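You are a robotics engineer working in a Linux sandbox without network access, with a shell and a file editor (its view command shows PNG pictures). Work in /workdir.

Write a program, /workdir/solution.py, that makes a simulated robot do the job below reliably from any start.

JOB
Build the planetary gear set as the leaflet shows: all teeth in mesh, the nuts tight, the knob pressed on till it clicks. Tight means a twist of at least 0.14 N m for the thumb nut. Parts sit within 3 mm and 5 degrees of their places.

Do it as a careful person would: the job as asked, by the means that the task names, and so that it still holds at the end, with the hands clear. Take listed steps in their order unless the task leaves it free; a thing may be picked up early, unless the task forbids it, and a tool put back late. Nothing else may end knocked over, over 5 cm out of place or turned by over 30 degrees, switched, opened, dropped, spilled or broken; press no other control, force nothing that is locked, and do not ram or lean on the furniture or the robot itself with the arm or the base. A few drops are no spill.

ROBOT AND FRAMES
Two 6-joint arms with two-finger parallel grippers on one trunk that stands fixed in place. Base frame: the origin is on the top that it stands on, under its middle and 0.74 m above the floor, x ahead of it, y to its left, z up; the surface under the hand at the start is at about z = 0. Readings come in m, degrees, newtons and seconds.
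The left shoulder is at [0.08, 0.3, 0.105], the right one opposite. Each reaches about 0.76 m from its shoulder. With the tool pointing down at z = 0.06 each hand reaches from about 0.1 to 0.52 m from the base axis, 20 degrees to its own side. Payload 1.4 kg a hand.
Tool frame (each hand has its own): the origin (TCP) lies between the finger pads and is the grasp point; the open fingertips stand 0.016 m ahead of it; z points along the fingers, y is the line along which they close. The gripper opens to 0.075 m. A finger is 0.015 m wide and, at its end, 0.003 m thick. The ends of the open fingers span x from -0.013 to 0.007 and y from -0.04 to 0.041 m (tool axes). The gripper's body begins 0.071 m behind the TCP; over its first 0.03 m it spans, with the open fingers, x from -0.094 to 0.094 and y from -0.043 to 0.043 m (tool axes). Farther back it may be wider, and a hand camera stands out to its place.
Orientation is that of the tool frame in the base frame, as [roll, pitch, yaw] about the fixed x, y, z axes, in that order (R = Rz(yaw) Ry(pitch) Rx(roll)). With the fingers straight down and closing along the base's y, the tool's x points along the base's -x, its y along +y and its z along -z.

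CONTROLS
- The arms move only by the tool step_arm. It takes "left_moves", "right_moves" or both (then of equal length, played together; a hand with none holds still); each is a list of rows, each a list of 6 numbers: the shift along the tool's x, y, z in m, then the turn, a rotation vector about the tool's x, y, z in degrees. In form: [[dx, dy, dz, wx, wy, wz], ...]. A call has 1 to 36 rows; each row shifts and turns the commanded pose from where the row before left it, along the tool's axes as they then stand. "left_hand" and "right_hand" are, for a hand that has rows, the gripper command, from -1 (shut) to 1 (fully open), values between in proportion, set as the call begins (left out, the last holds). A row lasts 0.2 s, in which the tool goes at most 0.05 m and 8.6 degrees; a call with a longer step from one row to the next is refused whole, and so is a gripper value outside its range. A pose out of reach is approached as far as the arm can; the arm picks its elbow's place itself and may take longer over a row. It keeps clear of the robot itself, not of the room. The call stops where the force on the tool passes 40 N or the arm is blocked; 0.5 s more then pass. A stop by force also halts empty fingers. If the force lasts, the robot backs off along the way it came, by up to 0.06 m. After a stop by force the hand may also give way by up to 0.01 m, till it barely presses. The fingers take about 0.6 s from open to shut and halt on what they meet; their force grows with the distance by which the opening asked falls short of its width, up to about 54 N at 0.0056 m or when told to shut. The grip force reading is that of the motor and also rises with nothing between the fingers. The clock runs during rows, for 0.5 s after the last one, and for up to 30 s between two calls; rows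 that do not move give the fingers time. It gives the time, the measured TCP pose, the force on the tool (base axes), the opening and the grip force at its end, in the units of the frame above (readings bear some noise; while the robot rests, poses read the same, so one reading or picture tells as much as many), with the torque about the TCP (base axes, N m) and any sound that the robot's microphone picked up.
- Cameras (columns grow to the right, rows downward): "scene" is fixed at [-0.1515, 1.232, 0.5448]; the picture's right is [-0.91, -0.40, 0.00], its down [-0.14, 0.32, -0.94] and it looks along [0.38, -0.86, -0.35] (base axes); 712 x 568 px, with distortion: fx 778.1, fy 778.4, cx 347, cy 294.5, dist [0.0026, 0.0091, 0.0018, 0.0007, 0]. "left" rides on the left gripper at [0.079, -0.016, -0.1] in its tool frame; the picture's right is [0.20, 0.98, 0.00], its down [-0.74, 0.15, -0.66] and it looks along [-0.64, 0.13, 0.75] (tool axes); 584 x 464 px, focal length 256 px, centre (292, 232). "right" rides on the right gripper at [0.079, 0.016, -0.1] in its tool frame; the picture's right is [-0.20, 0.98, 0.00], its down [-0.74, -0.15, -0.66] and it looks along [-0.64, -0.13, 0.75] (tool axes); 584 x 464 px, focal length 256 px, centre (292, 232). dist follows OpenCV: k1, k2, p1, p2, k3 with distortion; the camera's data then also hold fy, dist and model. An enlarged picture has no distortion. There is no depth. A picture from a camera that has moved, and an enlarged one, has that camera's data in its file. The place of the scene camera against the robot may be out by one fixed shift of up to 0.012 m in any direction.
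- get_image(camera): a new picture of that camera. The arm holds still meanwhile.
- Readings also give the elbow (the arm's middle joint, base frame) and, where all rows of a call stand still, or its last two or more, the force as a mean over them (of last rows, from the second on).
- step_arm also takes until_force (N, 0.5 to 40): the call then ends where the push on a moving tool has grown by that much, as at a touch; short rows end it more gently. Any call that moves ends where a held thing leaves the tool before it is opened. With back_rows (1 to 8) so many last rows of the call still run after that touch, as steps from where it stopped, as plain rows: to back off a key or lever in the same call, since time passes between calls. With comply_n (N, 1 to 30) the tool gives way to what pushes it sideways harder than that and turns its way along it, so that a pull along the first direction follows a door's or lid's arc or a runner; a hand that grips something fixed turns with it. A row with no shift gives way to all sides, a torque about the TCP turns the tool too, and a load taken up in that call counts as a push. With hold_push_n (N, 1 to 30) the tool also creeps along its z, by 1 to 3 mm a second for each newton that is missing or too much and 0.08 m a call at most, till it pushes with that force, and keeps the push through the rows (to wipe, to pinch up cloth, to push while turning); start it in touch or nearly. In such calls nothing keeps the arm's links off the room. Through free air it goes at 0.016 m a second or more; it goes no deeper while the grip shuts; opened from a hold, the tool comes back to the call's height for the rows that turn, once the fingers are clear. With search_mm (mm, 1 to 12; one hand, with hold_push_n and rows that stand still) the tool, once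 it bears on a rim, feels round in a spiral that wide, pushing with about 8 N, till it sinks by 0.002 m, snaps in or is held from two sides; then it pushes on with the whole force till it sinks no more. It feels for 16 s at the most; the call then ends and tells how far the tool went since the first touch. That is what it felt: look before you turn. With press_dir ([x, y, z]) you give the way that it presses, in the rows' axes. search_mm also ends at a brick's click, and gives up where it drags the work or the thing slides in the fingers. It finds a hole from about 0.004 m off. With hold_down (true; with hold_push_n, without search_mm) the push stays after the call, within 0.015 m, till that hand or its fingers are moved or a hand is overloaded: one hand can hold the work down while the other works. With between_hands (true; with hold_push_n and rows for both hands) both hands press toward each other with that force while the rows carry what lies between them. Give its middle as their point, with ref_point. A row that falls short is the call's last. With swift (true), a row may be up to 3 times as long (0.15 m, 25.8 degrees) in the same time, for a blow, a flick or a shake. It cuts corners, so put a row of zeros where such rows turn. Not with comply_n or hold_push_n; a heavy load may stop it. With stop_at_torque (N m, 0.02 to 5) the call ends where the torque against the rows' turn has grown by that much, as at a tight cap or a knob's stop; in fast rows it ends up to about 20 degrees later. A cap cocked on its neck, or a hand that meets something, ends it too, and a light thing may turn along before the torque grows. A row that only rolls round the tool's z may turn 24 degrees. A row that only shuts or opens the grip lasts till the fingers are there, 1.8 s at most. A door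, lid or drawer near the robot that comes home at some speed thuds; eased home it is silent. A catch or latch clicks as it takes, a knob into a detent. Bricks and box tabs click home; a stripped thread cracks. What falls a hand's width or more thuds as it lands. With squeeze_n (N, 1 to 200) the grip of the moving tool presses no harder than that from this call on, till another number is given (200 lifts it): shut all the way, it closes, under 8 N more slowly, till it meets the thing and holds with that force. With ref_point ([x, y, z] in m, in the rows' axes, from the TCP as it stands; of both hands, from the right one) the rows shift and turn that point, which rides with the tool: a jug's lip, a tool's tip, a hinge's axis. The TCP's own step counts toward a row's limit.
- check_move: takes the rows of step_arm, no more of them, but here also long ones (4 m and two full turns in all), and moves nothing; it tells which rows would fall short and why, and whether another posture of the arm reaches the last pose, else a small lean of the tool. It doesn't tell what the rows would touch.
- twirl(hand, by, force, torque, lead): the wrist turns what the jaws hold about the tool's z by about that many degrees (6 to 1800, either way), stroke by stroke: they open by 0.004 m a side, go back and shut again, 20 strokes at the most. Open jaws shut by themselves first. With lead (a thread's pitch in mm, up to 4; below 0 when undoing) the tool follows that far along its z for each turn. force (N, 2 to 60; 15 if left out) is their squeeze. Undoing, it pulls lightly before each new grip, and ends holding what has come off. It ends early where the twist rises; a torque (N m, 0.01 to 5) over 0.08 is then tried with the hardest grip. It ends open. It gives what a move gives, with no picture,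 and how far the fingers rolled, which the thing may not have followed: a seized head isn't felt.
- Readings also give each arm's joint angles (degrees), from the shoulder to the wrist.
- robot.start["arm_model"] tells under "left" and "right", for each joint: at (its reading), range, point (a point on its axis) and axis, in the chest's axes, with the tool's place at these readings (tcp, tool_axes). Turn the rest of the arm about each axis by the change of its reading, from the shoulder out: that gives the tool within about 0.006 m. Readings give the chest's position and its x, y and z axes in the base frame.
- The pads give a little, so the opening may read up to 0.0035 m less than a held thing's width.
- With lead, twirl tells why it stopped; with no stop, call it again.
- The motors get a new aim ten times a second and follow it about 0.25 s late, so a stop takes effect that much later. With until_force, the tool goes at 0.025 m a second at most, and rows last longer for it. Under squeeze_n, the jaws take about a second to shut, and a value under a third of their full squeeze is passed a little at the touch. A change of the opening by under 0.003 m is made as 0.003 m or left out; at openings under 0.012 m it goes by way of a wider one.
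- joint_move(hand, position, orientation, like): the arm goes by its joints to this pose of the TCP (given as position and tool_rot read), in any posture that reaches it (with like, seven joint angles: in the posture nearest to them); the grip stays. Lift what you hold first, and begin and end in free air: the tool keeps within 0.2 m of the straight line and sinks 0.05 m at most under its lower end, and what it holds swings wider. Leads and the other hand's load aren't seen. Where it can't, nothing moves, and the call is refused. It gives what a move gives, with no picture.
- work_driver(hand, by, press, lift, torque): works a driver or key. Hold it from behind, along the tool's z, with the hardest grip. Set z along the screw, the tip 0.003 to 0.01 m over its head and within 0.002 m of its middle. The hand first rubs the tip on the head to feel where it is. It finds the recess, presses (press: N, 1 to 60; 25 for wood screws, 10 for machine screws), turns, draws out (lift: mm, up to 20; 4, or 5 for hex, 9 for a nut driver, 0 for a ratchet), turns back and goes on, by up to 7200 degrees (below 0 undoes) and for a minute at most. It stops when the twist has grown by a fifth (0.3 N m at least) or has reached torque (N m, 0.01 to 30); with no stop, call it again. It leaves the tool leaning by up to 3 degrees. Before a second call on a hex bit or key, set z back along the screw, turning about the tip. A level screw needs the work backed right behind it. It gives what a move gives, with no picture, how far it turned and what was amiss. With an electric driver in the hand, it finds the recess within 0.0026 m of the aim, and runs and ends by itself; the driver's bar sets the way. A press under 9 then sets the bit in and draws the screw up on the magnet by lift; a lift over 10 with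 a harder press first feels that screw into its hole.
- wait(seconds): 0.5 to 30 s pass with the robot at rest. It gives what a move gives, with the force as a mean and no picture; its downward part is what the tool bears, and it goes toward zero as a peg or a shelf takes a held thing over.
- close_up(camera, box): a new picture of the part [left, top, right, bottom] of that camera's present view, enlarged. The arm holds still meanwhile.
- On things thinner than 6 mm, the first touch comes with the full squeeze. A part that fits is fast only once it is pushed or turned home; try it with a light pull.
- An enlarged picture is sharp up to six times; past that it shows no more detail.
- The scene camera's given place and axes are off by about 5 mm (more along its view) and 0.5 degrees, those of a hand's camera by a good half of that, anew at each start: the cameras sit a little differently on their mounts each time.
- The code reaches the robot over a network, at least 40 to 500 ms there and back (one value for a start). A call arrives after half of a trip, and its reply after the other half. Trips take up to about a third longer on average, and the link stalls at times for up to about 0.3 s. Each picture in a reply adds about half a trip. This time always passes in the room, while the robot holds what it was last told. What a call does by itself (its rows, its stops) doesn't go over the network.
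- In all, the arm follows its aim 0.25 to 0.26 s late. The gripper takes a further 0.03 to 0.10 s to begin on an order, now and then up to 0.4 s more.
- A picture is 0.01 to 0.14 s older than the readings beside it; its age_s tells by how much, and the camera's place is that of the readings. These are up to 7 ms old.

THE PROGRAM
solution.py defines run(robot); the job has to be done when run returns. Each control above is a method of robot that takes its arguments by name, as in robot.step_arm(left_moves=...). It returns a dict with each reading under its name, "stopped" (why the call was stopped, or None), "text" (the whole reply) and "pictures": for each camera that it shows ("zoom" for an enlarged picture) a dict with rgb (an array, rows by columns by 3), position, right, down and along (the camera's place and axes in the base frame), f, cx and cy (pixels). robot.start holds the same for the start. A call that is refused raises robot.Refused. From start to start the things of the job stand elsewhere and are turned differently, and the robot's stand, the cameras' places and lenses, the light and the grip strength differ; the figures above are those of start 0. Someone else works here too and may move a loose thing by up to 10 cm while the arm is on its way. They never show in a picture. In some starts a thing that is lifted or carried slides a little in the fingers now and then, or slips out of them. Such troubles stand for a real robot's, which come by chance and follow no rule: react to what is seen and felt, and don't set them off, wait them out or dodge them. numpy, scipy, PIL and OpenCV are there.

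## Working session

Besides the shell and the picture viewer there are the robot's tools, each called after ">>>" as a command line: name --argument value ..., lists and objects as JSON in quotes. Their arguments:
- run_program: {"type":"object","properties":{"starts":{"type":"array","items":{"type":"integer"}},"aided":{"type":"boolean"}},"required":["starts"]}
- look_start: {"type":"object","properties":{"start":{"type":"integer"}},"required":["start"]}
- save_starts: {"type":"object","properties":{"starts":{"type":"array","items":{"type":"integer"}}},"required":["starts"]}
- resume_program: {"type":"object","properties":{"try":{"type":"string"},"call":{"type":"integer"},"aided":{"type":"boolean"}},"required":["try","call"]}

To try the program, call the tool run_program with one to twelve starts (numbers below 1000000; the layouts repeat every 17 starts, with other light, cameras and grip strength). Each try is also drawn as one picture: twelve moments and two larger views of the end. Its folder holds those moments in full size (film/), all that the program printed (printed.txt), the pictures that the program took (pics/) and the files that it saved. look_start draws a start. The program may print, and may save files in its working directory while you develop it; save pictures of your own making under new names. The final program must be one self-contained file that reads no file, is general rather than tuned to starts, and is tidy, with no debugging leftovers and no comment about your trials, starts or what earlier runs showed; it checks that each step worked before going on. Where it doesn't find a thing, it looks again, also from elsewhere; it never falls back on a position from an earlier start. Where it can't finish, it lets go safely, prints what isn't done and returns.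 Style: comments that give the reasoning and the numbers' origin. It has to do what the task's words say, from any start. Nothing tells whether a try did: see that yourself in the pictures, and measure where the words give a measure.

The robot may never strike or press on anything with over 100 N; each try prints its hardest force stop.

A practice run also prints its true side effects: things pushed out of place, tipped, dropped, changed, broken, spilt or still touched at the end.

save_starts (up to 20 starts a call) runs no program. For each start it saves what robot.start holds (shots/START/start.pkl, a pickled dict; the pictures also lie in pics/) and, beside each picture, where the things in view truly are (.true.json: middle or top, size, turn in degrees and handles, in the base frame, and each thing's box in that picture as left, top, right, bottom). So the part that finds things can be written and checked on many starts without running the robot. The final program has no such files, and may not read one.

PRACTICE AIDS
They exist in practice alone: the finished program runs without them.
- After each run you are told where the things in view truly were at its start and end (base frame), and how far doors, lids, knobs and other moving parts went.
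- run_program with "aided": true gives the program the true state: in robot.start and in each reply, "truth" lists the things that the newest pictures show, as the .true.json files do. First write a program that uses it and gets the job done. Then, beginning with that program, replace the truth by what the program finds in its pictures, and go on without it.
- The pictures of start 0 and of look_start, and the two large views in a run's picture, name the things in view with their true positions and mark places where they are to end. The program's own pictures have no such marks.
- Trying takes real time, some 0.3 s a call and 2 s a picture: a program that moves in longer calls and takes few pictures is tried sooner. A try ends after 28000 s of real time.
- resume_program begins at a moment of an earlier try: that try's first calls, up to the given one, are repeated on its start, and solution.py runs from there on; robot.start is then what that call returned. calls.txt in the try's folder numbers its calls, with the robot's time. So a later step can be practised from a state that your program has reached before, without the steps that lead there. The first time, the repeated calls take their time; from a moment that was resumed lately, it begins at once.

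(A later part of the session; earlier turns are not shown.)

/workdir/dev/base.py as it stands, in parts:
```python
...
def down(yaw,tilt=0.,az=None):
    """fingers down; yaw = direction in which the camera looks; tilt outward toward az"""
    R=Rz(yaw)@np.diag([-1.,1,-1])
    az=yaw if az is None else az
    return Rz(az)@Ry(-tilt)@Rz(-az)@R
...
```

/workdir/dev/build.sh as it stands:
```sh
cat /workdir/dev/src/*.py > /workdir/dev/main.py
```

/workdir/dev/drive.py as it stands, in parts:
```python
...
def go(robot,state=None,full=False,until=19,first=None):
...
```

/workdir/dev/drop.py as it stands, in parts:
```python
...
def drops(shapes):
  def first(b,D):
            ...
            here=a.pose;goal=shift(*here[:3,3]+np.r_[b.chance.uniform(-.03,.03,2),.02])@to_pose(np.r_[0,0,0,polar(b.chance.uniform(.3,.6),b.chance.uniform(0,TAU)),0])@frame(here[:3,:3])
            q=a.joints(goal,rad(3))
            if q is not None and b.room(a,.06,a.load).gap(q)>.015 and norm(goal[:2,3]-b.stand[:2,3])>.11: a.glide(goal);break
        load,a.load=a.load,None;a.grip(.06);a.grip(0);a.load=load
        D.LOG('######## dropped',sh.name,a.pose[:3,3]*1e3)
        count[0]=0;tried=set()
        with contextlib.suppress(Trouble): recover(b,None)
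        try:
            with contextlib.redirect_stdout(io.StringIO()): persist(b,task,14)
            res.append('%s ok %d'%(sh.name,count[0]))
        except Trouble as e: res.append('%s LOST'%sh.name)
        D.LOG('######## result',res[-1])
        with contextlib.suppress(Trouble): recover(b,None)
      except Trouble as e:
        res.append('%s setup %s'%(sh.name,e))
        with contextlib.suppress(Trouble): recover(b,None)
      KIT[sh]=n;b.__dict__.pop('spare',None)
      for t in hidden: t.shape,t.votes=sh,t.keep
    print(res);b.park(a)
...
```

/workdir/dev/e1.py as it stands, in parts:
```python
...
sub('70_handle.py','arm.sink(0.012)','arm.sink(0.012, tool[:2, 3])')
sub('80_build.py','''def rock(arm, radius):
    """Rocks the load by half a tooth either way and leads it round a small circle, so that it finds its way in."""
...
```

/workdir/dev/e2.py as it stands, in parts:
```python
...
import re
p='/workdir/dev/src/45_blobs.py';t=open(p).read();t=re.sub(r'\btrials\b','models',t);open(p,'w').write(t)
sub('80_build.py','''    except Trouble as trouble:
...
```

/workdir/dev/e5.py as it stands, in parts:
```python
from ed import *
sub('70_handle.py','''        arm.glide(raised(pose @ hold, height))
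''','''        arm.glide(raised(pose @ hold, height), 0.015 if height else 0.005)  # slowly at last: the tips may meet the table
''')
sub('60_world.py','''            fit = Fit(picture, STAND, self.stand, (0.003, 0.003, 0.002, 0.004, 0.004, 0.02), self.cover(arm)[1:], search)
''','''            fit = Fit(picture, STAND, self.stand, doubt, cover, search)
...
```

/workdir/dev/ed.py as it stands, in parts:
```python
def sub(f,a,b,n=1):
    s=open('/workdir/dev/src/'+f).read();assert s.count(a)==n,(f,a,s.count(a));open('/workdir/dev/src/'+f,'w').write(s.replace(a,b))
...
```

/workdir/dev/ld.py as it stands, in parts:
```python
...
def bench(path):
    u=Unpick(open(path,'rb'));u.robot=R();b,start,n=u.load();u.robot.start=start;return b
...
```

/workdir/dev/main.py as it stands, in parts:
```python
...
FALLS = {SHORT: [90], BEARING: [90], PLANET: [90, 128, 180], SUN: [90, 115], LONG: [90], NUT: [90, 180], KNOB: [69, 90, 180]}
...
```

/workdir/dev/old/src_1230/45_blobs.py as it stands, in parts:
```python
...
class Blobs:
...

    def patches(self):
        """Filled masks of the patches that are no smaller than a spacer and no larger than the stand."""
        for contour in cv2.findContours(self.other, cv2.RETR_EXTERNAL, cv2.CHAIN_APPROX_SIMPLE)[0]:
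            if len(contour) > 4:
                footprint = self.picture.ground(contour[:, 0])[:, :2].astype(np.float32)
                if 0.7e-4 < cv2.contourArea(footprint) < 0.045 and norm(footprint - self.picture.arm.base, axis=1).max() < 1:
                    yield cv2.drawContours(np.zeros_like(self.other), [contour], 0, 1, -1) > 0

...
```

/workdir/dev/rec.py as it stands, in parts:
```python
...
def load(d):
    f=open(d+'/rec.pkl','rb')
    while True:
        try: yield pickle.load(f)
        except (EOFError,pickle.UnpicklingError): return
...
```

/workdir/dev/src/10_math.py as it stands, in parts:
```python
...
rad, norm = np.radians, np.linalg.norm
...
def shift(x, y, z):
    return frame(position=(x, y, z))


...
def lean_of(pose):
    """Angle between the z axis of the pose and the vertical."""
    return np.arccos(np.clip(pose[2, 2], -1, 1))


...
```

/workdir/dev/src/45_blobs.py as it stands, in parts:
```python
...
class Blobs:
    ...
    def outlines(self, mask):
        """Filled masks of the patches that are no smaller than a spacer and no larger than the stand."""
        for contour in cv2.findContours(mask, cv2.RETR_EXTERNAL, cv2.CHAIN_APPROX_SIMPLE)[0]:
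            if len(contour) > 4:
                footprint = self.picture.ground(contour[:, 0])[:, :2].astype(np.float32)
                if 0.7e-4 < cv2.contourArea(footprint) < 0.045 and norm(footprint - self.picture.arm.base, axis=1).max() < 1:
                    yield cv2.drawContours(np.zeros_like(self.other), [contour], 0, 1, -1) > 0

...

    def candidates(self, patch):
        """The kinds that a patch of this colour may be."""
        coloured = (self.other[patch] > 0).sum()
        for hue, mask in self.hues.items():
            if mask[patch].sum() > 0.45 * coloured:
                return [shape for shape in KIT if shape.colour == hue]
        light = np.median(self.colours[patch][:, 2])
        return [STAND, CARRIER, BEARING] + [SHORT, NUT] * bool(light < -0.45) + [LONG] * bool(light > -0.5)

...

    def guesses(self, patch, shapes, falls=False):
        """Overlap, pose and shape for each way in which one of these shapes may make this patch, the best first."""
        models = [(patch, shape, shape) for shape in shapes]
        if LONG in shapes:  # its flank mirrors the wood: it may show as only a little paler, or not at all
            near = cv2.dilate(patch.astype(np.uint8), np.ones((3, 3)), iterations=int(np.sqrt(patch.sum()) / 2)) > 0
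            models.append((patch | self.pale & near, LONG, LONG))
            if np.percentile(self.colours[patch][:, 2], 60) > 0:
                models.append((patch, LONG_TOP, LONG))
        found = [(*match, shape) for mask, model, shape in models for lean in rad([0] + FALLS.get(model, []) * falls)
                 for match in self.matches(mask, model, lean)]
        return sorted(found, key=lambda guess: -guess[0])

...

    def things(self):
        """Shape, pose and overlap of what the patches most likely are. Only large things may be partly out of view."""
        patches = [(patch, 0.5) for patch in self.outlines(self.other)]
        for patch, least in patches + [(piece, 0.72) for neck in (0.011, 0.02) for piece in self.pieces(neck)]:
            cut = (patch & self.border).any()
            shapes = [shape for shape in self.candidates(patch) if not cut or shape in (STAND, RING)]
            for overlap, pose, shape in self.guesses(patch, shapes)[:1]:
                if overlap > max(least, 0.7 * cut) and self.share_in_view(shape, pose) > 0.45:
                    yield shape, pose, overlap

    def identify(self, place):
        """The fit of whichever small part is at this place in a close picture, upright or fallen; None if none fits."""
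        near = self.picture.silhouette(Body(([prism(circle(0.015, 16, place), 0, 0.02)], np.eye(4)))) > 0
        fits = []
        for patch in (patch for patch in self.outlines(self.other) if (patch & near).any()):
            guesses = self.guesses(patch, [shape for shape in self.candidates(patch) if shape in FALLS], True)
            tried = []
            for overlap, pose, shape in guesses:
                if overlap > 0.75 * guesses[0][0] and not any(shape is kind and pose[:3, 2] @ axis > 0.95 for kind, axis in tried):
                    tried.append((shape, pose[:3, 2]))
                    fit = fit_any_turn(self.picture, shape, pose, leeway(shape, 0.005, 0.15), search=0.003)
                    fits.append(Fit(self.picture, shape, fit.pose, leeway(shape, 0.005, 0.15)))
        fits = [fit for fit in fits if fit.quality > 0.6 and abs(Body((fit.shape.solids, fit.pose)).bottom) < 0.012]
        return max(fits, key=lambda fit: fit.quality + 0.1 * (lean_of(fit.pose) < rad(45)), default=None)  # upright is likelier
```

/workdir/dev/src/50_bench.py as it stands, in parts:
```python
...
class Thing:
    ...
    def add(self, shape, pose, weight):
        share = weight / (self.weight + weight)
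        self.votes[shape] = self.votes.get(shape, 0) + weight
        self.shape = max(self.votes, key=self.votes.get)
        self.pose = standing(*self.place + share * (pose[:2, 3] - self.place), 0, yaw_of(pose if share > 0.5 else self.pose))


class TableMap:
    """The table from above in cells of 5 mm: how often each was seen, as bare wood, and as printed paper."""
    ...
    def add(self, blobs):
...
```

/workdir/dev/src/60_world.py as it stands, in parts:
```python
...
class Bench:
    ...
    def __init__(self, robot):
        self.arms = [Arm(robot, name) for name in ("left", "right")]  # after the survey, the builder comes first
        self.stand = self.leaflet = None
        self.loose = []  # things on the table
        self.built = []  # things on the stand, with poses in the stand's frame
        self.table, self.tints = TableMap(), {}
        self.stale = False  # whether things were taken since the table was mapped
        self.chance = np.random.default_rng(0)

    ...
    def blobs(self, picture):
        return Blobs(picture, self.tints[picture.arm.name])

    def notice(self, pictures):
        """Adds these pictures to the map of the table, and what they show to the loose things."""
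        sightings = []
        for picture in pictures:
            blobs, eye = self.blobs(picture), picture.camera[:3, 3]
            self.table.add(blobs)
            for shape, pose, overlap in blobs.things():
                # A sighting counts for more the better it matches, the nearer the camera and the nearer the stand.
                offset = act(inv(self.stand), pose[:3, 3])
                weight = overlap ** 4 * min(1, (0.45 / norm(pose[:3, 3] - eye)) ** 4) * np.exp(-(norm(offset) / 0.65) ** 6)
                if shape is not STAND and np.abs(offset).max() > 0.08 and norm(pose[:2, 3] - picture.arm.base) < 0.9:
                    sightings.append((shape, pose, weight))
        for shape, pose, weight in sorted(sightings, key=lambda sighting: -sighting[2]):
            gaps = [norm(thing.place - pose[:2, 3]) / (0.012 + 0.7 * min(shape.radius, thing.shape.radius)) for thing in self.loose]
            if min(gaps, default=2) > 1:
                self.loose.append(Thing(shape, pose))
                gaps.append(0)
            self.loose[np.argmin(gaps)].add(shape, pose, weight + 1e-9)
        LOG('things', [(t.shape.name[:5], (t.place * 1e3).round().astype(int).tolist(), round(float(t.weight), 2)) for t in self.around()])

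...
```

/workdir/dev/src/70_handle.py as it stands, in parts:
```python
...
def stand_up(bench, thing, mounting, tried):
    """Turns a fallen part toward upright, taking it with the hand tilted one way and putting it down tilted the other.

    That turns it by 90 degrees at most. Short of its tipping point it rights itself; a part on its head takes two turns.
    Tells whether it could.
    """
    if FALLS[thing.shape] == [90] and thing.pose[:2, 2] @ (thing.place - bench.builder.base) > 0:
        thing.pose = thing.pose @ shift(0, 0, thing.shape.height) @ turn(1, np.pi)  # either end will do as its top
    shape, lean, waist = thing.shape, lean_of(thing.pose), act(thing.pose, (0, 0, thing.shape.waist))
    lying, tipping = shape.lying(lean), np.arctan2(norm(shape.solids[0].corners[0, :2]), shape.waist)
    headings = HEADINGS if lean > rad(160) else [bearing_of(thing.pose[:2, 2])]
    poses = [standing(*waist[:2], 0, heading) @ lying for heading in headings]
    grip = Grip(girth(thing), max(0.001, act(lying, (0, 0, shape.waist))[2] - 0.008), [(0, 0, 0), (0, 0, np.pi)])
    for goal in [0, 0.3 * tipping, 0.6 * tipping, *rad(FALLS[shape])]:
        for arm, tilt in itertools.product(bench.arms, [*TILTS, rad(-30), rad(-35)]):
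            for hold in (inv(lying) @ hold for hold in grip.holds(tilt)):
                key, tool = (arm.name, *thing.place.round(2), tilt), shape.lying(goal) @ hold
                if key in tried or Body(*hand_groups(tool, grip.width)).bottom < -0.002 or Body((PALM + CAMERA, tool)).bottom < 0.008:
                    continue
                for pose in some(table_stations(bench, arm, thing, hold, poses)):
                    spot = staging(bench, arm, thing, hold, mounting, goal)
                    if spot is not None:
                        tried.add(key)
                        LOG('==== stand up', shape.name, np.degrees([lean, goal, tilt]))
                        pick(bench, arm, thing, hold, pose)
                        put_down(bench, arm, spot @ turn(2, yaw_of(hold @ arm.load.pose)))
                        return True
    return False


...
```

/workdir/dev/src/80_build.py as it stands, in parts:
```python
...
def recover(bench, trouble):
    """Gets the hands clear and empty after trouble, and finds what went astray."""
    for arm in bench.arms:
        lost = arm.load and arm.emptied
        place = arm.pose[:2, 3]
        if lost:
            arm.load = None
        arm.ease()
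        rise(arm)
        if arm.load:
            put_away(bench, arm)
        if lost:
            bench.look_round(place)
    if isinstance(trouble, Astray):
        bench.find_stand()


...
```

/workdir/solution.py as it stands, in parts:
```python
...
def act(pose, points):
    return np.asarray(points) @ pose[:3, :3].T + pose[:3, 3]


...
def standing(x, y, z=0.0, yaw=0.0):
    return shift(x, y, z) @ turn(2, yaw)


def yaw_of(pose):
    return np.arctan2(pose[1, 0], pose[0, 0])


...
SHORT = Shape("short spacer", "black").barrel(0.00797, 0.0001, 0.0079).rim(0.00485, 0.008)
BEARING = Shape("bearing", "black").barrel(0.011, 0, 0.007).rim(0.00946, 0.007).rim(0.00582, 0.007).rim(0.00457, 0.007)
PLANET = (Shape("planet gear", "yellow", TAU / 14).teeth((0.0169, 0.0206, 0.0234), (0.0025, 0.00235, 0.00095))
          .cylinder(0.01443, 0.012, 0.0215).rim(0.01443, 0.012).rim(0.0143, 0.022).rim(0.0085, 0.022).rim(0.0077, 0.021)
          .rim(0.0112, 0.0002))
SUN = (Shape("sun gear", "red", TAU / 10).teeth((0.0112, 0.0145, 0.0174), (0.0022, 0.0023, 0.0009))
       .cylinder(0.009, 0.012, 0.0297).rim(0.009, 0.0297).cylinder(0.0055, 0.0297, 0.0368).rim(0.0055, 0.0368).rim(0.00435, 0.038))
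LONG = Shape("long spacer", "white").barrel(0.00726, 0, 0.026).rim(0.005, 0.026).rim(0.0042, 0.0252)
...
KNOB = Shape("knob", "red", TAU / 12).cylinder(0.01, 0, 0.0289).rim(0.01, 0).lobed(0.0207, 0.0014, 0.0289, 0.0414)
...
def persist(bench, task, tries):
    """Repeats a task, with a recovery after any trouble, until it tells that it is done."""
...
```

View /workdir/dev/b.png

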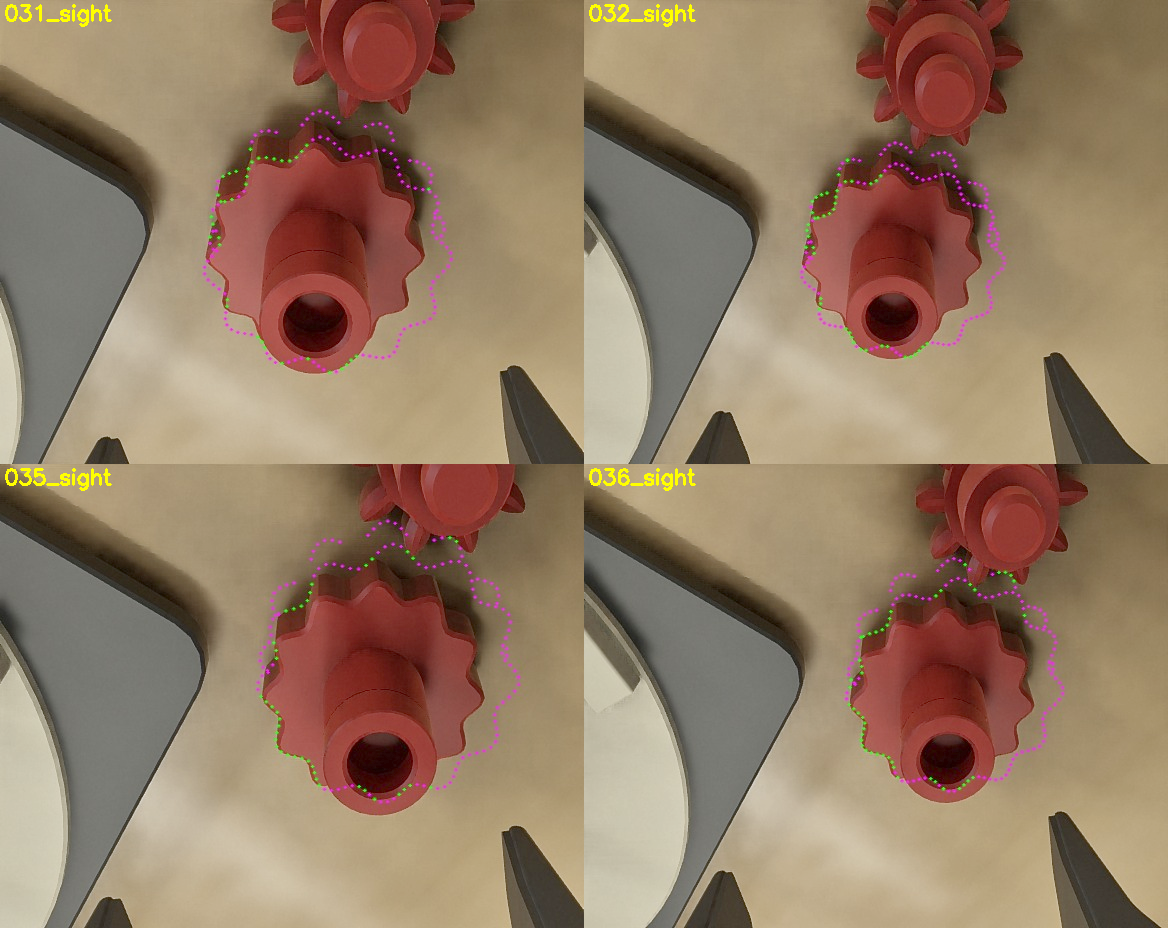

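View /workdir/dev/a.png

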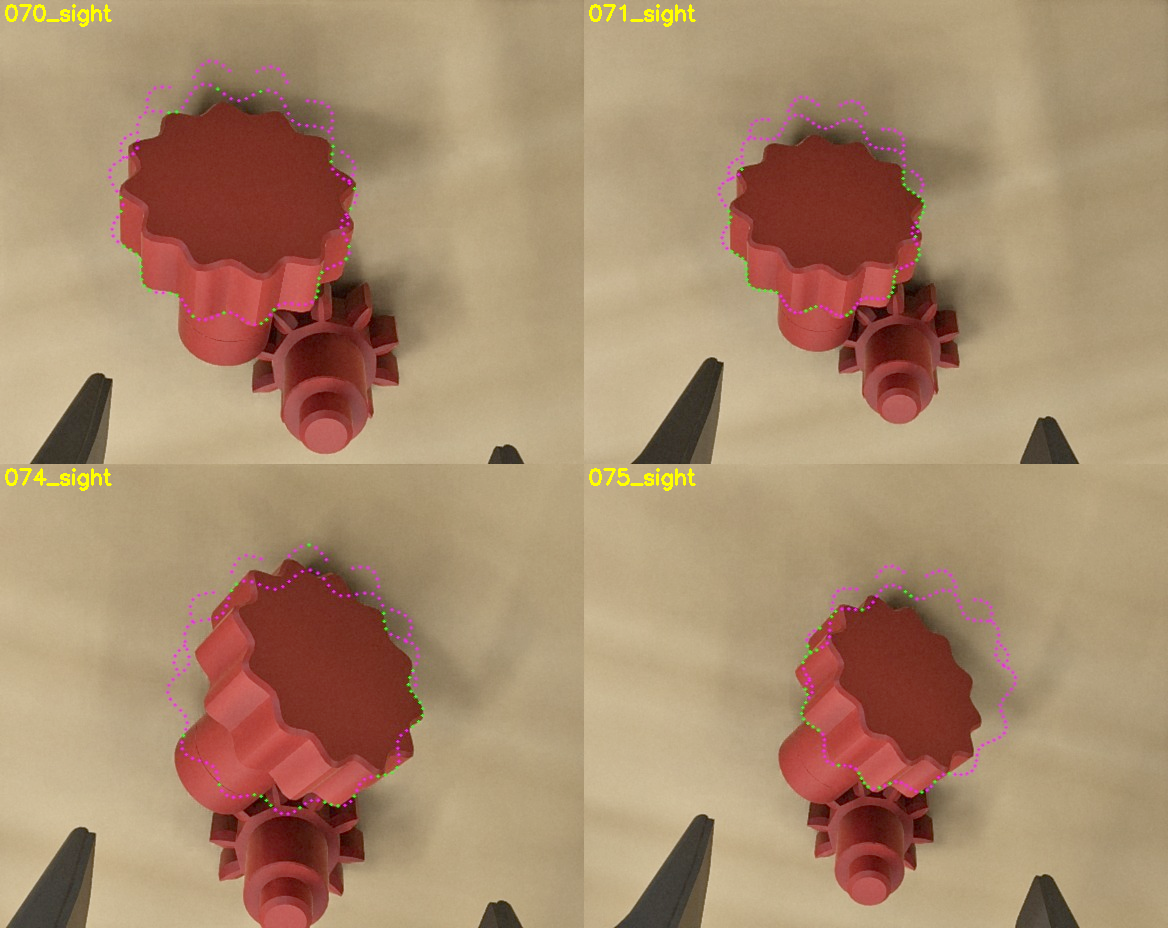

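```bash
cd /workdir/runs; f(){ echo "=== $1 $2"; sed -n "/dropped $2/,/result/p" 036_start$1/log.txt | grep -v ' things \| look' | grep '====\|TROUBLE\|####\|sight' | cut -c1-110 | head -$3; }; f 0 knob 30; f 11 knob 25; f 0 sun 22; f 3 sun 22
```

```text
=== 0 knob
1685 ######## dropped knob [517.4 422.6 117.9]
1691 ==== pick knob left [460.4 385.7] r 0.409 tilt 0
1693 sight knob [ 3.8  2.9 -8.4] z -8.41 q0.26 n158 #167
1694 sight knob [ 7.2 -0.9 -0.8] z -0.772 q0.21 n154 #168
1695 TROUBLE the knob is not as it was seen
1695 ==== stand up knob [179.3 180.    0. ]
1695 ==== pick knob left [461.5 395.6] r 0.413 tilt 0
1697 sight knob [ 0.3 -1.6  0.4] z 41.7 q0.93 n205 #169
1699 sight knob [0.  0.3 0.3] z 42 q0.91 n205 #170
1704 ==== put down knob [240.  540.   41.4]
1712 ==== stand up knob [179.3 180.    0. ]
1712 ==== pick knob left [239.8 541.5] r 0.301 tilt 0
1714 sight knob [ 0.6 -0.5 -0.7] z 42.7 q0.89 n204 #173
1716 sight knob [-0.4 -0.   0.2] z 42.9 q0.87 n206 #174
1721 ==== put down knob [180.  580.   41.4]
1729 ==== stand up knob [179.5 180.    0. ]
1729 ==== pick knob left [179.2 581.2] r 0.305 tilt 0
1731 sight knob [ 0.8 -0.5 -0.3] z 44 q0.93 n207 #177
1733 sight knob [0.1 0.6 0.1] z 44.1 q0.90 n204 #178
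1738 ==== put down knob [240.  540.   41.4]
1747 ==== stand up knob [179.3 180.   10. ]
1747 ==== pick knob left [240.6 539.9] r 0.3 tilt 10
1749 sight knob [ 0.7  0.3 -0.7] z 42.6 q0.90 n207 #181
1751 sight knob [-0.3 -0.2  0. ] z 42.6 q0.88 n207 #182
1758 ==== put down knob [180.  580.   41.4]
1767 ==== stand up knob [179.3 180.   10. ]
1767 ==== pick knob left [181.2 581. ] r 0.306 tilt 10
1769 sight knob [ 2.   0.6 -0.6] z 43.7 q0.90 n210 #185
1771 sight knob [-0.2  0.2  0. ] z 43.7 q0.89 n210 #186
1777 ==== put down knob [240.  540.   41.4]
=== 11 knob
388 ######## dropped knob [143.3 528.9 118.1]
487 ==== pick knob left [213.  399.8] r 0.183 tilt 0
489 sight knob [-12.5  -5.4  -3. ] z -2.96 q0.21 n154 #74
490 sight knob [-12.9  -7.2  -9.4] z -9.41 q0.25 n154 #75
491 TROUBLE the knob is not as it was seen
492 ==== stand up knob [179.3 180.   10. ]
492 ==== pick knob left [208.3 397.7] r 0.178 tilt 10
495 sight knob [1.  0.2 0.3] z 41.5 q0.94 n206 #76
498 sight knob [-0.3 -0.2  0.1] z 41.6 q0.94 n205 #77
502 ==== put down knob [160.  580.   41.4]
511 ==== stand up knob [179.5 180.    0. ]
511 ==== pick knob left [161.4 581. ] r 0.299 tilt 0
513 sight knob [ 0.8  0.7 -0.3] z 44 q0.93 n210 #80
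515 sight knob [ 0.3 -0.1 -0.3] z 43.8 q0.95 n208 #81
520 ==== put down knob [100.  620.   41.4]
529 ==== stand up knob [179.6 180.    0. ]
529 ==== pick knob left [ 99.9 618.9] r 0.321 tilt 0
531 sight knob [ 0.2  0.7 -0.9] z 45.2 q0.95 n204 #84
533 sight knob [ 0.1  0.2 -0.1] z 45.1 q0.96 n203 #85
538 ==== put down knob [160.  580.   41.4]
546 ==== stand up knob [179.9 180.   10. ]
546 ==== pick knob left [160.1 580.9] r 0.298 tilt 10
548 sight knob [ 0.5  2.  -0.9] z 43.7 q0.93 n208 #88
550 sight knob [ 0.1 -0.2  0.1] z 43.8 q0.94 n208 #89
555 ==== put down knob [100.  620.   41.4]
=== 0 sun
141 ######## dropped sun gear [227.9 232.5 109.1]
374 ==== pick sun gear left [304.7 213.5] r 0.26 tilt 0
376 sight sun gear [15.5 -6.3  1.4] z 1.37 q0.17 n260 #35
377 sight sun gear [16.  -7.3  0.8] z 0.763 q0.20 n259 #36
384 TROUBLE the sun gear is not as it was seen
1435 ######## result sun gear LOST
=== 3 sun
192 ######## dropped sun gear [507.1 -40.4 111.1]
1141 ######## result sun gear LOST
```

```bash
cd /workdir/runs; f(){ echo "=== $1 $2"; sed -n "/dropped $2/,/result/p" 036_start$1/log.txt | grep -v ' things \| look' | grep '====\|TROUBLE\|####\|sight' | cut -c1-110 | head -$3; }; f 4 planet 12; f 4 short 12; f 12 bearing 12; f 15 long 12; f 15 knob 12; cd ../dev; cat src/50_bench.py | sed -n 1,75p
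```

```text
=== 4 planet
147 ######## dropped planet gear [ 68.4 -99.1 109.5]
249 ==== pick planet gear right [  13.  -136.3] r 0.17 tilt 0
252 sight planet gear [ 4.6  1.  -0.2] z -0.157 q0.29 n324 #22
253 sight planet gear [ 3.6 -0.2  2.1] z 2.1 q0.34 n324 #23
254 TROUBLE the planet gear is not as it was seen
266 ==== stand up planet gear [178.4 128.   20. ]
266 ==== pick planet gear right [  14. -141.] r 0.166 tilt 20
270 sight planet gear [-0.8  0.5 -0.3] z 25.9 q0.74 n242 #24
273 sight planet gear [0.9 0.2 0.1] z 25.9 q0.64 n241 #25
277 ==== put down planet gear [ 224.1 -477.6   25. ]
287 ==== stand up planet gear [127.6  45.   45. ]
287 ==== pick planet gear right [ 226.7 -476.5] r 0.243 tilt 45
=== 4 short
1452 ######## dropped short spacer [ 235.2 -327.3   90.4]
1459 ==== pick short spacer right [ 307.3 -370. ] r 0.257 tilt 0
1461 sight short spacer [-0.4 -0.2  3.6] z 3.61 q0.18 n105 #164
1462 sight short spacer [0.1 0.2 2.3] z 2.29 q0.24 n105 #165
1463 TROUBLE the short spacer is not as it was seen
1464 ==== stand up short spacer [89.4 19.  45. ]
1464 ==== pick short spacer right [ 310.1 -366.2] r 0.259 tilt 45
1466 sight short spacer [-1.9  0.5  1.6] z 7.86 q0.65 n104 #166
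1468 sight short spacer [-0.1  0.2 -2.6] z 5.23 q0.31 n104 #167
1469 sight short spacer [ 5.  -5.4 12.5] z 20.4 q0.37 n102 #168
1470 TROUBLE the short spacer is not as it was seen
1564 ==== pick short spacer right [ 308.  -371.2] r 0.258 tilt 10
=== 12 bearing
1181 ######## dropped bearing [  45.4 -117.    93.8]
1282 ==== pick bearing right [  45.4 -124.7] r 0.176 tilt 0
1284 sight bearing [ 3.7  4.4 -1.9] z -1.93 q0.17 n178 #138
1285 sight bearing [ 3.4  3.3 -0.3] z -0.298 q0.16 n178 #139
1286 TROUBLE the bearing is not as it was seen
1296 ==== stand up bearing [91.6 90.  10. ]
1296 ==== pick bearing right [  45.4 -122.1] r 0.178 tilt 10
1299 sight bearing [0.1 1.8 0.2] z 13.6 q0.83 n179 #140
1302 sight bearing [-0.8 -0.6  0.3] z 13.8 q0.82 n179 #141
1304 TROUBLE the fingers do not get down round the bearing
1316 ==== stand up bearing [91.7 90.  10. ]
1316 ==== pick bearing right [  44.7 -120.9] r 0.18 tilt 10
=== 15 long
143 ######## dropped long spacer [ 214.1 -408.7  108.3]
151 ==== pick long spacer right [ 212.7 -339.8] r 0.158 tilt 0
153 sight long spacer [-0.5  7.7  0.5] z 0.514 q0.13 n113 #22
154 sight long spacer [-0.6  7.7  1. ] z 1.03 q0.19 n113 #23
155 TROUBLE the long spacer is not as it was seen
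156 ==== stand up long spacer [ 89.8  17.5 -25. ]
156 ==== pick long spacer right [ 221.4 -328.3] r 0.164 tilt 25
159 sight long spacer [ -2.3 -14.8   4.1] z 11.9 q0.16 n70 #24
160 sight long spacer [  5.2 -31.7   1.2] z 9.07 q0.33 n49 #25
167 TROUBLE the long spacer is not as it was seen
167 ==== pick long spacer right [ 313.  -569.8] r 0.37 tilt 0
169 sight long spacer [ 7.  14.  -0.2] z -0.159 q0.00 n114 #28
=== 15 knob
366 ######## dropped knob [ 218.8 -166.1  121.7]
372 ==== pick knob right [224.    2.8] r 0.344 tilt 0
374 sight knob [ 5.4 -6.7  4.2] z 4.18 q0.16 n166 #76
375 sight knob [-16.4  -2.4  -3.3] z -3.3 q0.24 n156 #77
376 TROUBLE the knob is not as it was seen
667 ==== pick knob right [170.8  -6.5] r 0.314 tilt 0
669 sight knob [20.5 -4.9  2. ] z 2.02 q0.12 n162 #92
670 sight knob [30.7 -2.2  2.4] z 2.43 q0.21 n155 #93
677 TROUBLE the knob is not as it was seen
858 ==== pick knob right [ 284.4 -548.7] r 0.335 tilt 0
860 sight knob [-11.2   7.   -0.7] z -0.674 q0.00 n156 #109
861 sight knob [-18.6  -1.5  -0.5] z -0.541 q0.00 n156 #110


# ---------------------------------------------------------------- what stands where, and free paths


SURE = 30  # the weight of a close look: more than that of all sightings from afar


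class Thing:
    def __init__(self, shape, pose):
        self.shape, self.pose = shape, pose
        self.votes = {}  # evidence for each kind that it may be
        self.misses = 0  # how often a close look did not bear it out

    @property
    def place(self):
        return self.pose[:2, 3]

    @property
    def weight(self):
        return sum(self.votes.values())

    @property
    def fallen(self):
        return lean_of(self.pose) > rad(45)

    def confirm(self, shape, pose):
        self.shape, self.pose, self.votes = shape, pose, {shape: SURE}
        if not self.fallen:
            self.pose = standing(*self.place, 0, yaw_of(pose))

    def add(self, shape, pose, weight):
        share = weight / (self.weight + weight)
        self.votes[shape] = self.votes.get(shape, 0) + weight
        self.shape = max(self.votes, key=self.votes.get)
        self.pose = standing(*self.place + share * (pose[:2, 3] - self.place), 0, yaw_of(pose if share > 0.5 else self.pose))


class TableMap:
    """The table from above in cells of 5 mm: how often each was seen, as bare wood, and as printed paper."""

    CELL, CORNER, SIZE = 0.005, np.array([-0.2, -1.0]), (260, 400)

    def __init__(self):
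        cells = np.moveaxis(np.indices(self.SIZE), 0, -1)
        self.points = np.dstack([self.CORNER + cells * self.CELL, np.zeros(self.SIZE)])
        self.layers = np.zeros(self.SIZE + (3,), np.float32)

    def add(self, blobs):
        picture, light = blobs.picture, blobs.colours[..., 2]
        strokes = cv2.medianBlur(light, 5) - cv2.blur(light, (9, 9)) < -0.12
        paper = (blobs.other > 0) & (light > -0.7) & (blobs.colours[..., :2].sum(2) > -0.6)
        printed = paper & (cv2.blur((strokes & ~blobs.wood).astype(np.float32), (41, 41)) > 0.03)
        layers = np.dstack([blobs.clear, blobs.wood, printed]).astype(np.float32)
        layers = cv2.remap(layers, picture.project(self.points).astype(np.float32), None, cv2.INTER_NEAREST)
        # Errors of the camera's tilt grow with the square of the range, so near views count for more.
        self.layers += layers / (norm(self.points - picture.camera[:3, 3], axis=2)[..., None] / 0.5) ** 4

    def shares(self, places):
        """Shares of wood and of print at these places; none where the table was never seen."""
        cells = ((places - self.CORNER) / self.CELL)[..., ::-1].astype(np.float32)
        layers = cv2.remap(self.layers, cells.reshape(-1, cells.shape[-2], 2), None, cv2.INTER_LINEAR)
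        return (layers[..., 1:] / (layers[..., :1] + 1e-3)).reshape(places.shape)

    def leaflet(self, stand):
        """The leaflet's foot line: print behind it, wood before it and beside it. It faces the stand."""
        across = np.linspace(-0.48, 0.48, 13) * LEAFLET_WIDTH
        face = np.array([(x, y) for x in (0.004, 0.015, 0.04, 0.09) for y in across])
        front = np.array([(x, y) for x in (-0.006, -0.015, -0.03) for y in across])
        sides = np.array([(x, way * y * LEAFLET_WIDTH) for x in (0.005, 0.02) for y in (0.52, 0.55, 0.6) for way in (-1, 1)])

        def score(places, yaw):
            wood, printed = np.moveaxis(self.shares(places[:, None] + spun(np.vstack([face, front, sides]), yaw)), 2, 0)
            behind, before, beside = np.split(wood, np.cumsum([len(face), len(front)]), axis=1)
            return printed[:, :len(face)].mean(1) - behind.mean(1) + before.mean(1) + beside.mean(1)
```

```bash
cd /workdir/dev; cat rec.py | head -50; cat drive.py; ls ../runs/036_start3 | head -20; cat idt.py topple.py | head -80
```

```text
import pickle, cv2, numpy as np, glob
def pack(r):
    r=dict(r);r['pictures']={k:{**p,'rgb':cv2.imencode('.png',p['rgb'],[cv2.IMWRITE_PNG_COMPRESSION,1])[1]} for k,p in (r.get('pictures') or {}).items()};return r
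def unpack(r):
    r=dict(r);r['pictures']={k:{**p,'rgb':cv2.imdecode(p['rgb'],1)} for k,p in r['pictures'].items()};return r
class Recorder:
    def __init__(s,robot):
        s.robot=robot;s.start=robot.start;s.Refused=robot.Refused;s.f=open('rec.pkl','wb');s.n=0;s.log('start',{},robot.start);s.last=robot.start
    def log(s,name,k,r):
        pickle.dump((name,k,pack(r) if isinstance(r,dict) else r),s.f);s.f.flush()
    def mark(s,**k): s.log('mark',k,None)
    def __getattr__(s,name):
        def call(**k):
            try: r=getattr(s.robot,name)(**k)
            except s.Refused as e: s.log(name,k,'refused '+str(e));raise
            s.n+=1;s.log(name,k,r);s.last=r;return r
        return call
def load(d):
    f=open(d+'/rec.pkl','rb')
    while True:
        try: yield pickle.load(f)
        except (EOFError,pickle.UnpicklingError): return
def runs(n): return sorted(glob.glob(f'/workdir/runs/{n:03d}_*'),key=lambda d:int(d.split('start')[-1]))
"""Development driver: checkpoints before every part, optional shortcuts."""
from harness import *
from main import *
JOBS=[(sh,pl,lv,g,len(P)-k) for sh,P,lv,g in STEPS for k,pl in enumerate(P)]
def go(robot,state=None,full=False,until=19,first=None):
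    D=Dev(robot);t0=time.time();cpu=time.process_time()
    try:
        if state: b=D.load(state)
        else: b=Bench(D.robot);b.survey();D.save(b);gather(b)
        try:
            if first: first(b,D)
            for k,(sh,pl,lv,g,count) in list(enumerate(JOBS))[len(b.built):until]:
                D.save(b);D.LOG('######## job',k,sh.name,'t',b.builder.reply.get('t'),'real',time.time()-t0)
                b.builder.heard='';install(b,sh,shift(*pl,lv),g);th=b.built[-1]
                if sh is NUT and full: persist(b,lambda:screw(b,th),4)
                if sh is KNOB: persist(b,lambda:clicked(b.builder) or press(b,th),4)
            print('done')
        except Trouble as e: print('FAILED at',k,sh.name,e)
        withdraw(b)
    except Exception: print(traceback.format_exc()[-700:]);D.LOG(traceback.format_exc())
    print('calls',D.robot.n,'real %.0f cpu %.0f'%(time.time()-t0,time.process_time()-cpu))
calls.txt
film
film.png
fits
log.txt
pics
printed.txt
rec.pkl
solution.py
state141.pkl
from ld import *
from mont import mont
import glob,time
ims=[]
for d in sys.argv[1:]:
  for d in sorted(glob.glob('/workdir/runs/'+d)):
    if not os.path.exists(d+'/fallen.pkl'): continue
    b=bench(sorted(glob.glob(d+'/state*.pkl'))[-1]);arms={a.name:a for a in b.arms}
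    for f in pickle.load(open(d+'/fallen.pkl','rb')):
        p=Picture.__new__(Picture);p.arm=arms[f['arm']];p.rgb=f['rgb'];p.f=f['f'];p.centre=f['centre'];p.q=f['q'];p.width=f['width'];p.size=np.array(p.rgb.shape[1::-1])
        B=b.blobs(p)
        if f['wide']:
            T=[(norm(pose[:2,3]-f['place']),sh.name,o) for sh,pose,o in B.things()]
            print(d[-2:],f['name'],'wide',[(n[:6],round(g*1e3),round(o,2)) for g,n,o in sorted(T)[:2] if g<.07]);continue
        t=time.time();fit=B.identify(f['place'])
        print(d[-2:],f['name'],'close',fit and (fit.shape.name,'q%.2f n%d lean %.0f bottom %.1f'%(fit.quality,fit.count,np.degrees(lean_of(fit.pose)),Body((fit.shape.solids,fit.pose)).bottom*1e3),(act(fit.pose,(0,0,fit.shape.waist))*1e3).round(),round(np.degrees(bearing_of(fit.pose[:2,2])))),'%.1fs'%(time.time()-t))
        ims.append(draw(fit) if fit else p.rgb)
mont(ims,'a.png',6,size=(266,212))
"""Dev scenario: lay parts on their sides, then fetch them again."""
from drive import *
def shots(b,D,a,place,name,out):
    for yaw in (0,70):
        try:
            be=bearing_of(place-a.base)+rad(yaw)
            b.reach(a,hand_pose((*place,.075),be),.04)
            p=photograph(a,surroundings(NUT,standing(*place),.035));D.LOG('fallen',name,picture=p)
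            out.append(dict(name=name,place=place,rgb=p.rgb,f=p.f,centre=p.centre,q=p.q,width=p.width,arm=a.name,wide=False))
        except Trouble as e: print(name,e)
def topple(shapes):
  def first(b,D):
    a=b.builder;out=[]
    for sh in shapes:
      try:
        things=b.spare(sh)
        tilt,lean=next((t,l) for t,l in ((rad(-25),rad(-72)),(rad(-15),rad(-62)),(rad(45),rad(70))) if some(grasps(b,a,things,t,GRIPS[sh].holds(t),())))
        if sh in(SHORT,BEARING,PLANET,NUT): lean*=84/72
        _,(_,th,hold,pose)=next(grasps(b,a,things,tilt,GRIPS[sh].holds(tilt),()))
        pick(b,a,th,hold,pose)
        places=a.base+grid(.4,.02);r=norm(places-a.base,axis=1)
        ok=(b.table.shares(places[:,None]+circle(.07,12))[...,0].min(1)>.6)&(r>.22)&(r<.45)&(places[:,0]>.18)
        for o in [t for t in b.around() if t.weight>1]+[Thing(STAND,b.stand)]: ok&=norm(places-o.place,axis=1)>o.shape.radius+.05
        cands=list(places[ok][b.chance.permutation(ok.sum())][:12])+[th.place]
        spot=next(p for up in (.001,.006,.012,.02,.03) for pl in cands for p in some(table_stations(b,a,th,hold,[standing(*pl,up,y)@sh.lying(lean) for y in HEADINGS],.002)))
        b.reach(a,raised(spot@hold,LOOK));a.glide(spot@hold);a.settle(spot@hold,.003,.002);a.load=None;a.grip(.06);a.glide(raised(a.pose,LOOK))
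        place=act(spot,(0,0,sh.waist))[:2]
        shots(b,D,a,place,sh.name,out)
        pickle.dump(out,open('fallen.pkl','wb'))
        hidden=[t for t in b.spare(sh)];keep=[(t,t.misses) for t in hidden]
        b.look_round(place)
        n=KIT[sh];real=b.spare
        b.spare=lambda s:[t for t in real(s) if t not in hidden]
        D.LOG('######## fetch fallen',sh.name,place*1e3)
        tried=set();count=[0]
        def task():
            count[0]+=1
            fetch(b,sh,[(t,GRIPS[sh].holds(t)) for t in MOUNT_TILTS],tried);return bool(a.load)
        try: persist(b,task,8);print('fetched',sh.name,count[0])
        except Trouble as e: print('NOT fetched',sh.name)
        del b.spare
        recover(b,None)
      except (Trouble,StopIteration) as e:
        print('topple',sh.name,repr(e));recover(b,None)
    b.park(a);D.save(b)
  return first
```

```bash
cd /workdir/dev; cat > trk.py <<'E'
import sys,numpy as np
from rec import load
d='/workdir/runs/'+sys.argv[1];name=sys.argv[2];last={}
for n,(c,k,r) in enumerate(load(d)):
    if isinstance(r,dict) and r.get('truth'):
        for t in r['truth']:
            if name in t['name']:
                p=np.array(t.get('middle') or t.get('top'));
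                if t['name'] not in last or np.abs(last[t['name']]-p).max()>.006:
                    last[t['name']]=p;print(n,t['name'],p,t.get('size'),t.get('turn'))
E
python - <<'E'
from rec import load
for n,(c,k,r) in enumerate(load('/workdir/runs/036_start3')):
    if isinstance(r,dict) and r.get('truth'): print(str(r['truth'])[:600]);break
E
cat ld.py harness.py
```

```text
[{'name': 'gear stand', 'centre': [0.336, -0.434, 0.038], 'size': [0.156, 0.156, 0.076], 'yaw': 64.0, 'tilt': 0, 'foot_top_z': [0.0, 0.076]}, {'name': 'short spacer', 'centre': [0.216, -0.054, 0.004], 'size': [0.016, 0.015, 0.008], 'yaw': -173.0, 'tilt': 0, 'foot_top_z': [0.0, 0.008]}, {'name': 'sealed bearing', 'centre': [0.272, -0.012, 0.004], 'size': [0.022, 0.022, 0.007], 'yaw': 36.0, 'tilt': 0, 'foot_top_z': [0.0, 0.007]}, {'name': 'sun gear', 'centre': [0.491, -0.061, 0.019], 'size': [0.035, 0.034, 0.038], 'yaw': -121.0, 'tilt': 0, 'foot_top_z': [0.0, 0.038]}, {'name': 'long spacer', 'ce
from harness import *
from rec import *
from main import *
class R: pass
def bench(path):
    u=Unpick(open(path,'rb'));u.robot=R();b,start,n=u.load();u.robot.start=start;return b
if __name__=='__main__':
  b=bench('/workdir/runs/018_start14/state158.pkl');a=b.arms[0];n=0
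  for name,k,r in load('/workdir/runs/018_start14'):
    if name in('mark','start'): continue
    n+=1
    if n in(155,173,174,175,197):
        a.note(r);T=inv(a.pose)@b.stand
        print(n,a.width,'posts tops in tool',[(act(T,[*p,POST_TOP])*1e3).round().tolist() for p in POSTS],'F',a.pose[:3,:3].T@a.force,'T',a.pose[:3,:3].T@a.torque)
"""Development harness: records calls, logs fits, saves checkpoints for resume_program."""
import sys,os,pickle,time,traceback,io
sys.path.insert(0,'/workdir/dev')
import numpy as np,cv2
import main
from rec import Recorder
from sv import draw
class Pick(pickle.Pickler):
    def persistent_id(s,o):
        if isinstance(o,Recorder): return 'robot'
        if isinstance(o,main.Shape) and getattr(main,NAMES.get(id(o),''),None) is o: return NAMES[id(o)]
NAMES={id(v):k for k,v in vars(main).items() if isinstance(v,main.Shape)}
class Unpick(pickle.Unpickler):
    def persistent_load(s,p): return s.robot if p=='robot' else getattr(main,p)
def fmt(w):
    if isinstance(w,np.ndarray): return np.array2string(w,precision=1,suppress_small=True,max_line_width=200)
    if isinstance(w,(float,np.floating)): return '%.3g'%w
    return str(w)
class Dev:
    def __init__(s,robot):
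        s.robot=Recorder(robot);s.log=open('log.txt','w');s.k=0;main.LOG=s.LOG;s.base=0;os.makedirs('fits',exist_ok=True);s.cpu=time.process_time()
    def LOG(s,*w,fit=None,picture=None):
        t='%d '%(s.robot.n+s.base)+' '.join(fmt(x) for x in w)
        if fit is not None or picture is not None:
            s.k+=1;name='fits/%03d_%s'%(s.k,str(w[0]).replace(' ','_'));im=None
            for f in (fit if isinstance(fit,list) else [fit] if fit is not None else []):
                im=draw(f,1,im);t+=' q%.2f n%d'%(f.quality,f.count)
                s.robot.mark(what='fit',tag=w,shape=f.shape.name,seen=f.seen,f=f.picture.f,centre=f.picture.centre,quality=f.quality,tool=f.picture.tool,camera=f.picture.camera,width=f.picture.width,k=s.k)
            cv2.imwrite(name+'.jpg',(picture.rgb if im is None else im)[:,:,::-1],[cv2.IMWRITE_JPEG_QUALITY,92]);t+=' #%d'%s.k
        print(t,file=s.log,flush=True)
    def save(s,bench,**more):
        n=s.robot.n+s.base
        if hasattr(bench,'pictures'): keep,bench.pictures=bench.pictures,[]
        Pick(open('state%d.pkl'%n,'wb')).dump((bench,s.robot.start,n));s.LOG('checkpoint',n)
    def load(s,path):
        u=Unpick(open(path,'rb'));u.robot=s.robot;bench,start,s.base=u.load();now=s.robot.start;s.robot.start=start
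        for a in bench.arms:
            if a.name+'_position' in now: a.note(now)
        return bench
```

```bash
cd /workdir/dev; cat > trk.py <<'E'
import sys,numpy as np
from rec import load
d='/workdir/runs/'+sys.argv[1];names=sys.argv[2].split(',');last={}
for n,(c,k,r) in enumerate(x for x in load(d) if x[0]!='mark'):
    if isinstance(r,dict) and r.get('truth'):
        for t in r['truth']:
            if any(name in t['name'] for name in names):
                p=np.array(t['centre']);
                if t['name'] not in last or np.abs(last[t['name']]-p).max()>.01:
                    last[t['name']]=p;print(n,t['name'],p,t.get('tilt'))
E
for s in 0 3 4 15; do echo == $s; python trk.py 036_start$s sun,knob | head -14; done
```

```text
== 0
0 sun gear [0.254 0.222 0.019] 0
0 hand knob [0.511 0.431 0.021] 0
137 sun gear [0.254 0.223 0.07 ] 0
139 sun gear [0.221 0.229 0.092] 17
140 sun gear [0.32  0.178 0.016] 94
1681 hand knob [0.5   0.428 0.072] 0
1683 hand knob [0.52  0.432 0.095] 22
1684 hand knob [0.456 0.396 0.021] 180
1703 hand knob [0.456 0.396 0.068] 179
1705 hand knob [0.237 0.538 0.077] 179
1707 hand knob [0.234 0.538 0.033] 179
1708 hand knob [0.235 0.54  0.022] 179
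1720 hand knob [0.235 0.54  0.069] 179
1722 hand knob [0.175 0.578 0.076] 179
== 3
0 sun gear [ 0.491 -0.061  0.019] 0
188 sun gear [ 0.482 -0.065  0.066] 1
190 sun gear [ 0.503 -0.059  0.09 ] 25
191 sun gear [ 0.57  -0.126  0.014] 106
== 4
0 sun gear [0.061 0.057 0.019] 0
== 15
0 sun gear [ 0.327 -0.01   0.019] 0
```

```bash
cd /workdir/dev; cp -r src src_035b; cat ed.py; cat > /tmp/e.py <<'E'
import sys;sys.path.insert(0,'/workdir/dev')
from ed import *
sub('70_handle.py','''    That turns it by 90 degrees at most. Short of its tipping point it rights itself; a part on its head takes two turns.
    Tells whether it could.
''','''    That turns it by 90 degrees at most. Short of its tipping point it rights itself. A part on its head takes two turns:
    from a lean of 110 degrees it falls on its side. Tells whether it could.
''')
sub('70_handle.py','''    for goal in [0, 0.3 * tipping, 0.6 * tipping, *rad(FALLS[shape])]:''','''    for goal in sorted([0, 0.3 * tipping, 0.6 * tipping, rad(110), *rad(FALLS[shape])]):''')
sub('45_blobs.py','''    def candidates(self, patch):''','''    def patches(self):
        """Whole patches and their pieces, each with the overlap that a shape needs to pass for it."""
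        pieces = [(piece, 0.72) for neck in (0.011, 0.02) for piece in self.pieces(neck)]
        return [(patch, 0.5) for patch in self.outlines(self.other)] + pieces

    def candidates(self, patch):''')
sub('45_blobs.py','''    def guesses(self, patch, shapes, falls=False):
        """Overlap, pose and shape for each way in which one of these shapes may make this patch, the best first."""''','''    def guesses(self, patch, shapes, fallen):
        """Overlap, pose and shape for each way in which one of these shapes may make this patch, the best first.

        Those that are listed in fallen are also tried lying down.
        """''')
sub('45_blobs.py','''rad([0] + FALLS.get(model, []) * falls)''','''rad([0] + FALLS.get(model, []) * (model in fallen))''')
sub('45_blobs.py','''    def things(self):''','''    def things(self, fallen=()):''')
sub('45_blobs.py','''        patches = [(patch, 0.5) for patch in self.outlines(self.other)]
        for patch, least in patches + [(piece, 0.72) for neck in (0.011, 0.02) for piece in self.pieces(neck)]:
''','''        for patch, least in self.patches():
''')
sub('45_blobs.py','''self.guesses(patch, shapes)[:1]:''','''self.guesses(patch, shapes, fallen)[:1]:''')
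sub('45_blobs.py','''                    yield shape, pose, overlap
''','''                    yield shape, pose @ shift(0, 0, shape.height / 2) if lean_of(pose) > 1 else pose, overlap
''')
sub('45_blobs.py','''        for patch in (patch for patch in self.outlines(self.other) if (patch & near).any()):
            guesses = self.guesses(patch, [shape for shape in self.candidates(patch) if shape in FALLS], True)''','''        for patch in (patch for patch, _ in self.patches() if (patch & near).any()):
            guesses = self.guesses(patch, [shape for shape in self.candidates(patch) if shape in FALLS], FALLS)''')
sub('60_world.py','''        self.table, self.tints = TableMap(), {}
''','''        self.dropped = set()  # the kinds of which one may have fallen over
        self.table, self.tints = TableMap(), {}
''')
sub('60_world.py','''in blobs.things():
                # A''','''in blobs.things(self.dropped):
                # A''')
sub('80_build.py','''        if lost:
            arm.load = None
''','''        if lost:
            bench.dropped.add(arm.load.shape)
            arm.load = None
''')
E
python /tmp/e.py; grep -n "def add" -A6 src/50_bench.py | head -8; grep -n "self.loose.append(Thing(shape, pose))" src/60_world.py; sed -n 1,105p src/10_math.py | grep -n "def \(levelled\|lean_of\|yaw_of\|standing\)" -A4
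```

```text
def sub(f,a,b,n=1):
    s=open('/workdir/dev/src/'+f).read();assert s.count(a)==n,(f,a,s.count(a));open('/workdir/dev/src/'+f,'w').write(s.replace(a,b))
def cut(f,a,b,new):
    s=open('/workdir/dev/src/'+f).read();i=s.index(a);j=s.index(b,i+1) if b else len(s);open('/workdir/dev/src/'+f,'w').write(s[:i]+new+s[j:])
32:    def add(self, shape, pose, weight):
33-        share = weight / (self.weight + weight)
34-        self.votes[shape] = self.votes.get(shape, 0) + weight
35-        self.shape = max(self.votes, key=self.votes.get)
36-        self.pose = standing(*self.place + share * (pose[:2, 3] - self.place), 0, yaw_of(pose if share > 0.5 else self.pose))
37-
38-
--
119:                self.loose.append(Thing(shape, pose))
53:def standing(x, y, z=0.0, yaw=0.0):
54-    return shift(x, y, z) @ turn(2, yaw)
55-
56-
57:def yaw_of(pose):
58-    return np.arctan2(pose[1, 0], pose[0, 0])
59-
60-
61:def lean_of(pose):
62-    """Angle between the z axis of the pose and the vertical."""
63-    return np.arccos(np.clip(pose[2, 2], -1, 1))
64-
65-
--
78:def levelled(pose):
79-    return standing(*pose[:3, 3], yaw_of(pose))
80-
81-
82-def grid(span, step):
```

```bash
cd /workdir/dev; cat > /tmp/e.py <<'E'
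import sys;sys.path.insert(0,'/workdir/dev')
from ed import *
sub('45_blobs.py','''yield shape, pose @ shift(0, 0, shape.height / 2) if lean_of(pose) > 1 else pose, overlap''','''yield shape, pose, overlap''')
sub('60_world.py','''in blobs.things(self.dropped):
''','''in blobs.things(self.dropped):
                pose = standing(*act(pose, (0, 0, shape.height / 2))[:2], 0, yaw_of(pose))  # a close look tells if it has fallen
''')
sub('50_bench.py','''        self.pose = standing(*self.place + share * (pose[:2, 3] - self.place), 0, yaw_of(pose if share > 0.5 else self.pose))
''','''        if share > 0.5 or not self.fallen:
            self.pose = standing(*self.place + share * (pose[:2, 3] - self.place), 0, yaw_of(pose if share > 0.5 else self.pose))
''')
E
python /tmp/e.py; sh build.sh; python - <<'E'
import re
s=open('/workdir/dev/drop.py').read()
s=s.replace("res.append('%s LOST'%sh.name)","res.append('%s LOST'%sh.name)").replace("persist(b,task,14)","persist(b,task,12)")
open('/workdir/dev/drop.py','w').write(s)
open('/workdir/dev/sol_drop.py','w').write('''import sys
sys.path.insert(0,'/workdir/dev')
from drop import *
def run(robot):
    k=int(os.getcwd().split('start')[-1])
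    go(robot,until=0,first=drops([KNOB,KNOB,SUN,SUN,[PLANET,LONG,SHORT,BEARING][k%4]]))
''')
E
cat fk.sh; timeout 550 python fake.py "[3]" 2>&1 | tail -3; cp sol_drop.py ../solution.py
```

```text
sh build.sh; (python fake.py "range(9)" $1 > f1.txt 2>&1 & python fake.py "range(9,17)" $1 > f2.txt 2>&1; wait); cat f1.txt f2.txt | grep -v 'screw\|put down' | sed 's/==== //; s/  */ /g' | cut -c1-130 | awk '/^==/{printf "\n%s ::",$0;next}{printf "%s;",$0}' | cut -c1-420
     ==== screw 247.50 0.00
     ==== screw 247.50 0.00
     ==== screw 247.50 0.00
```

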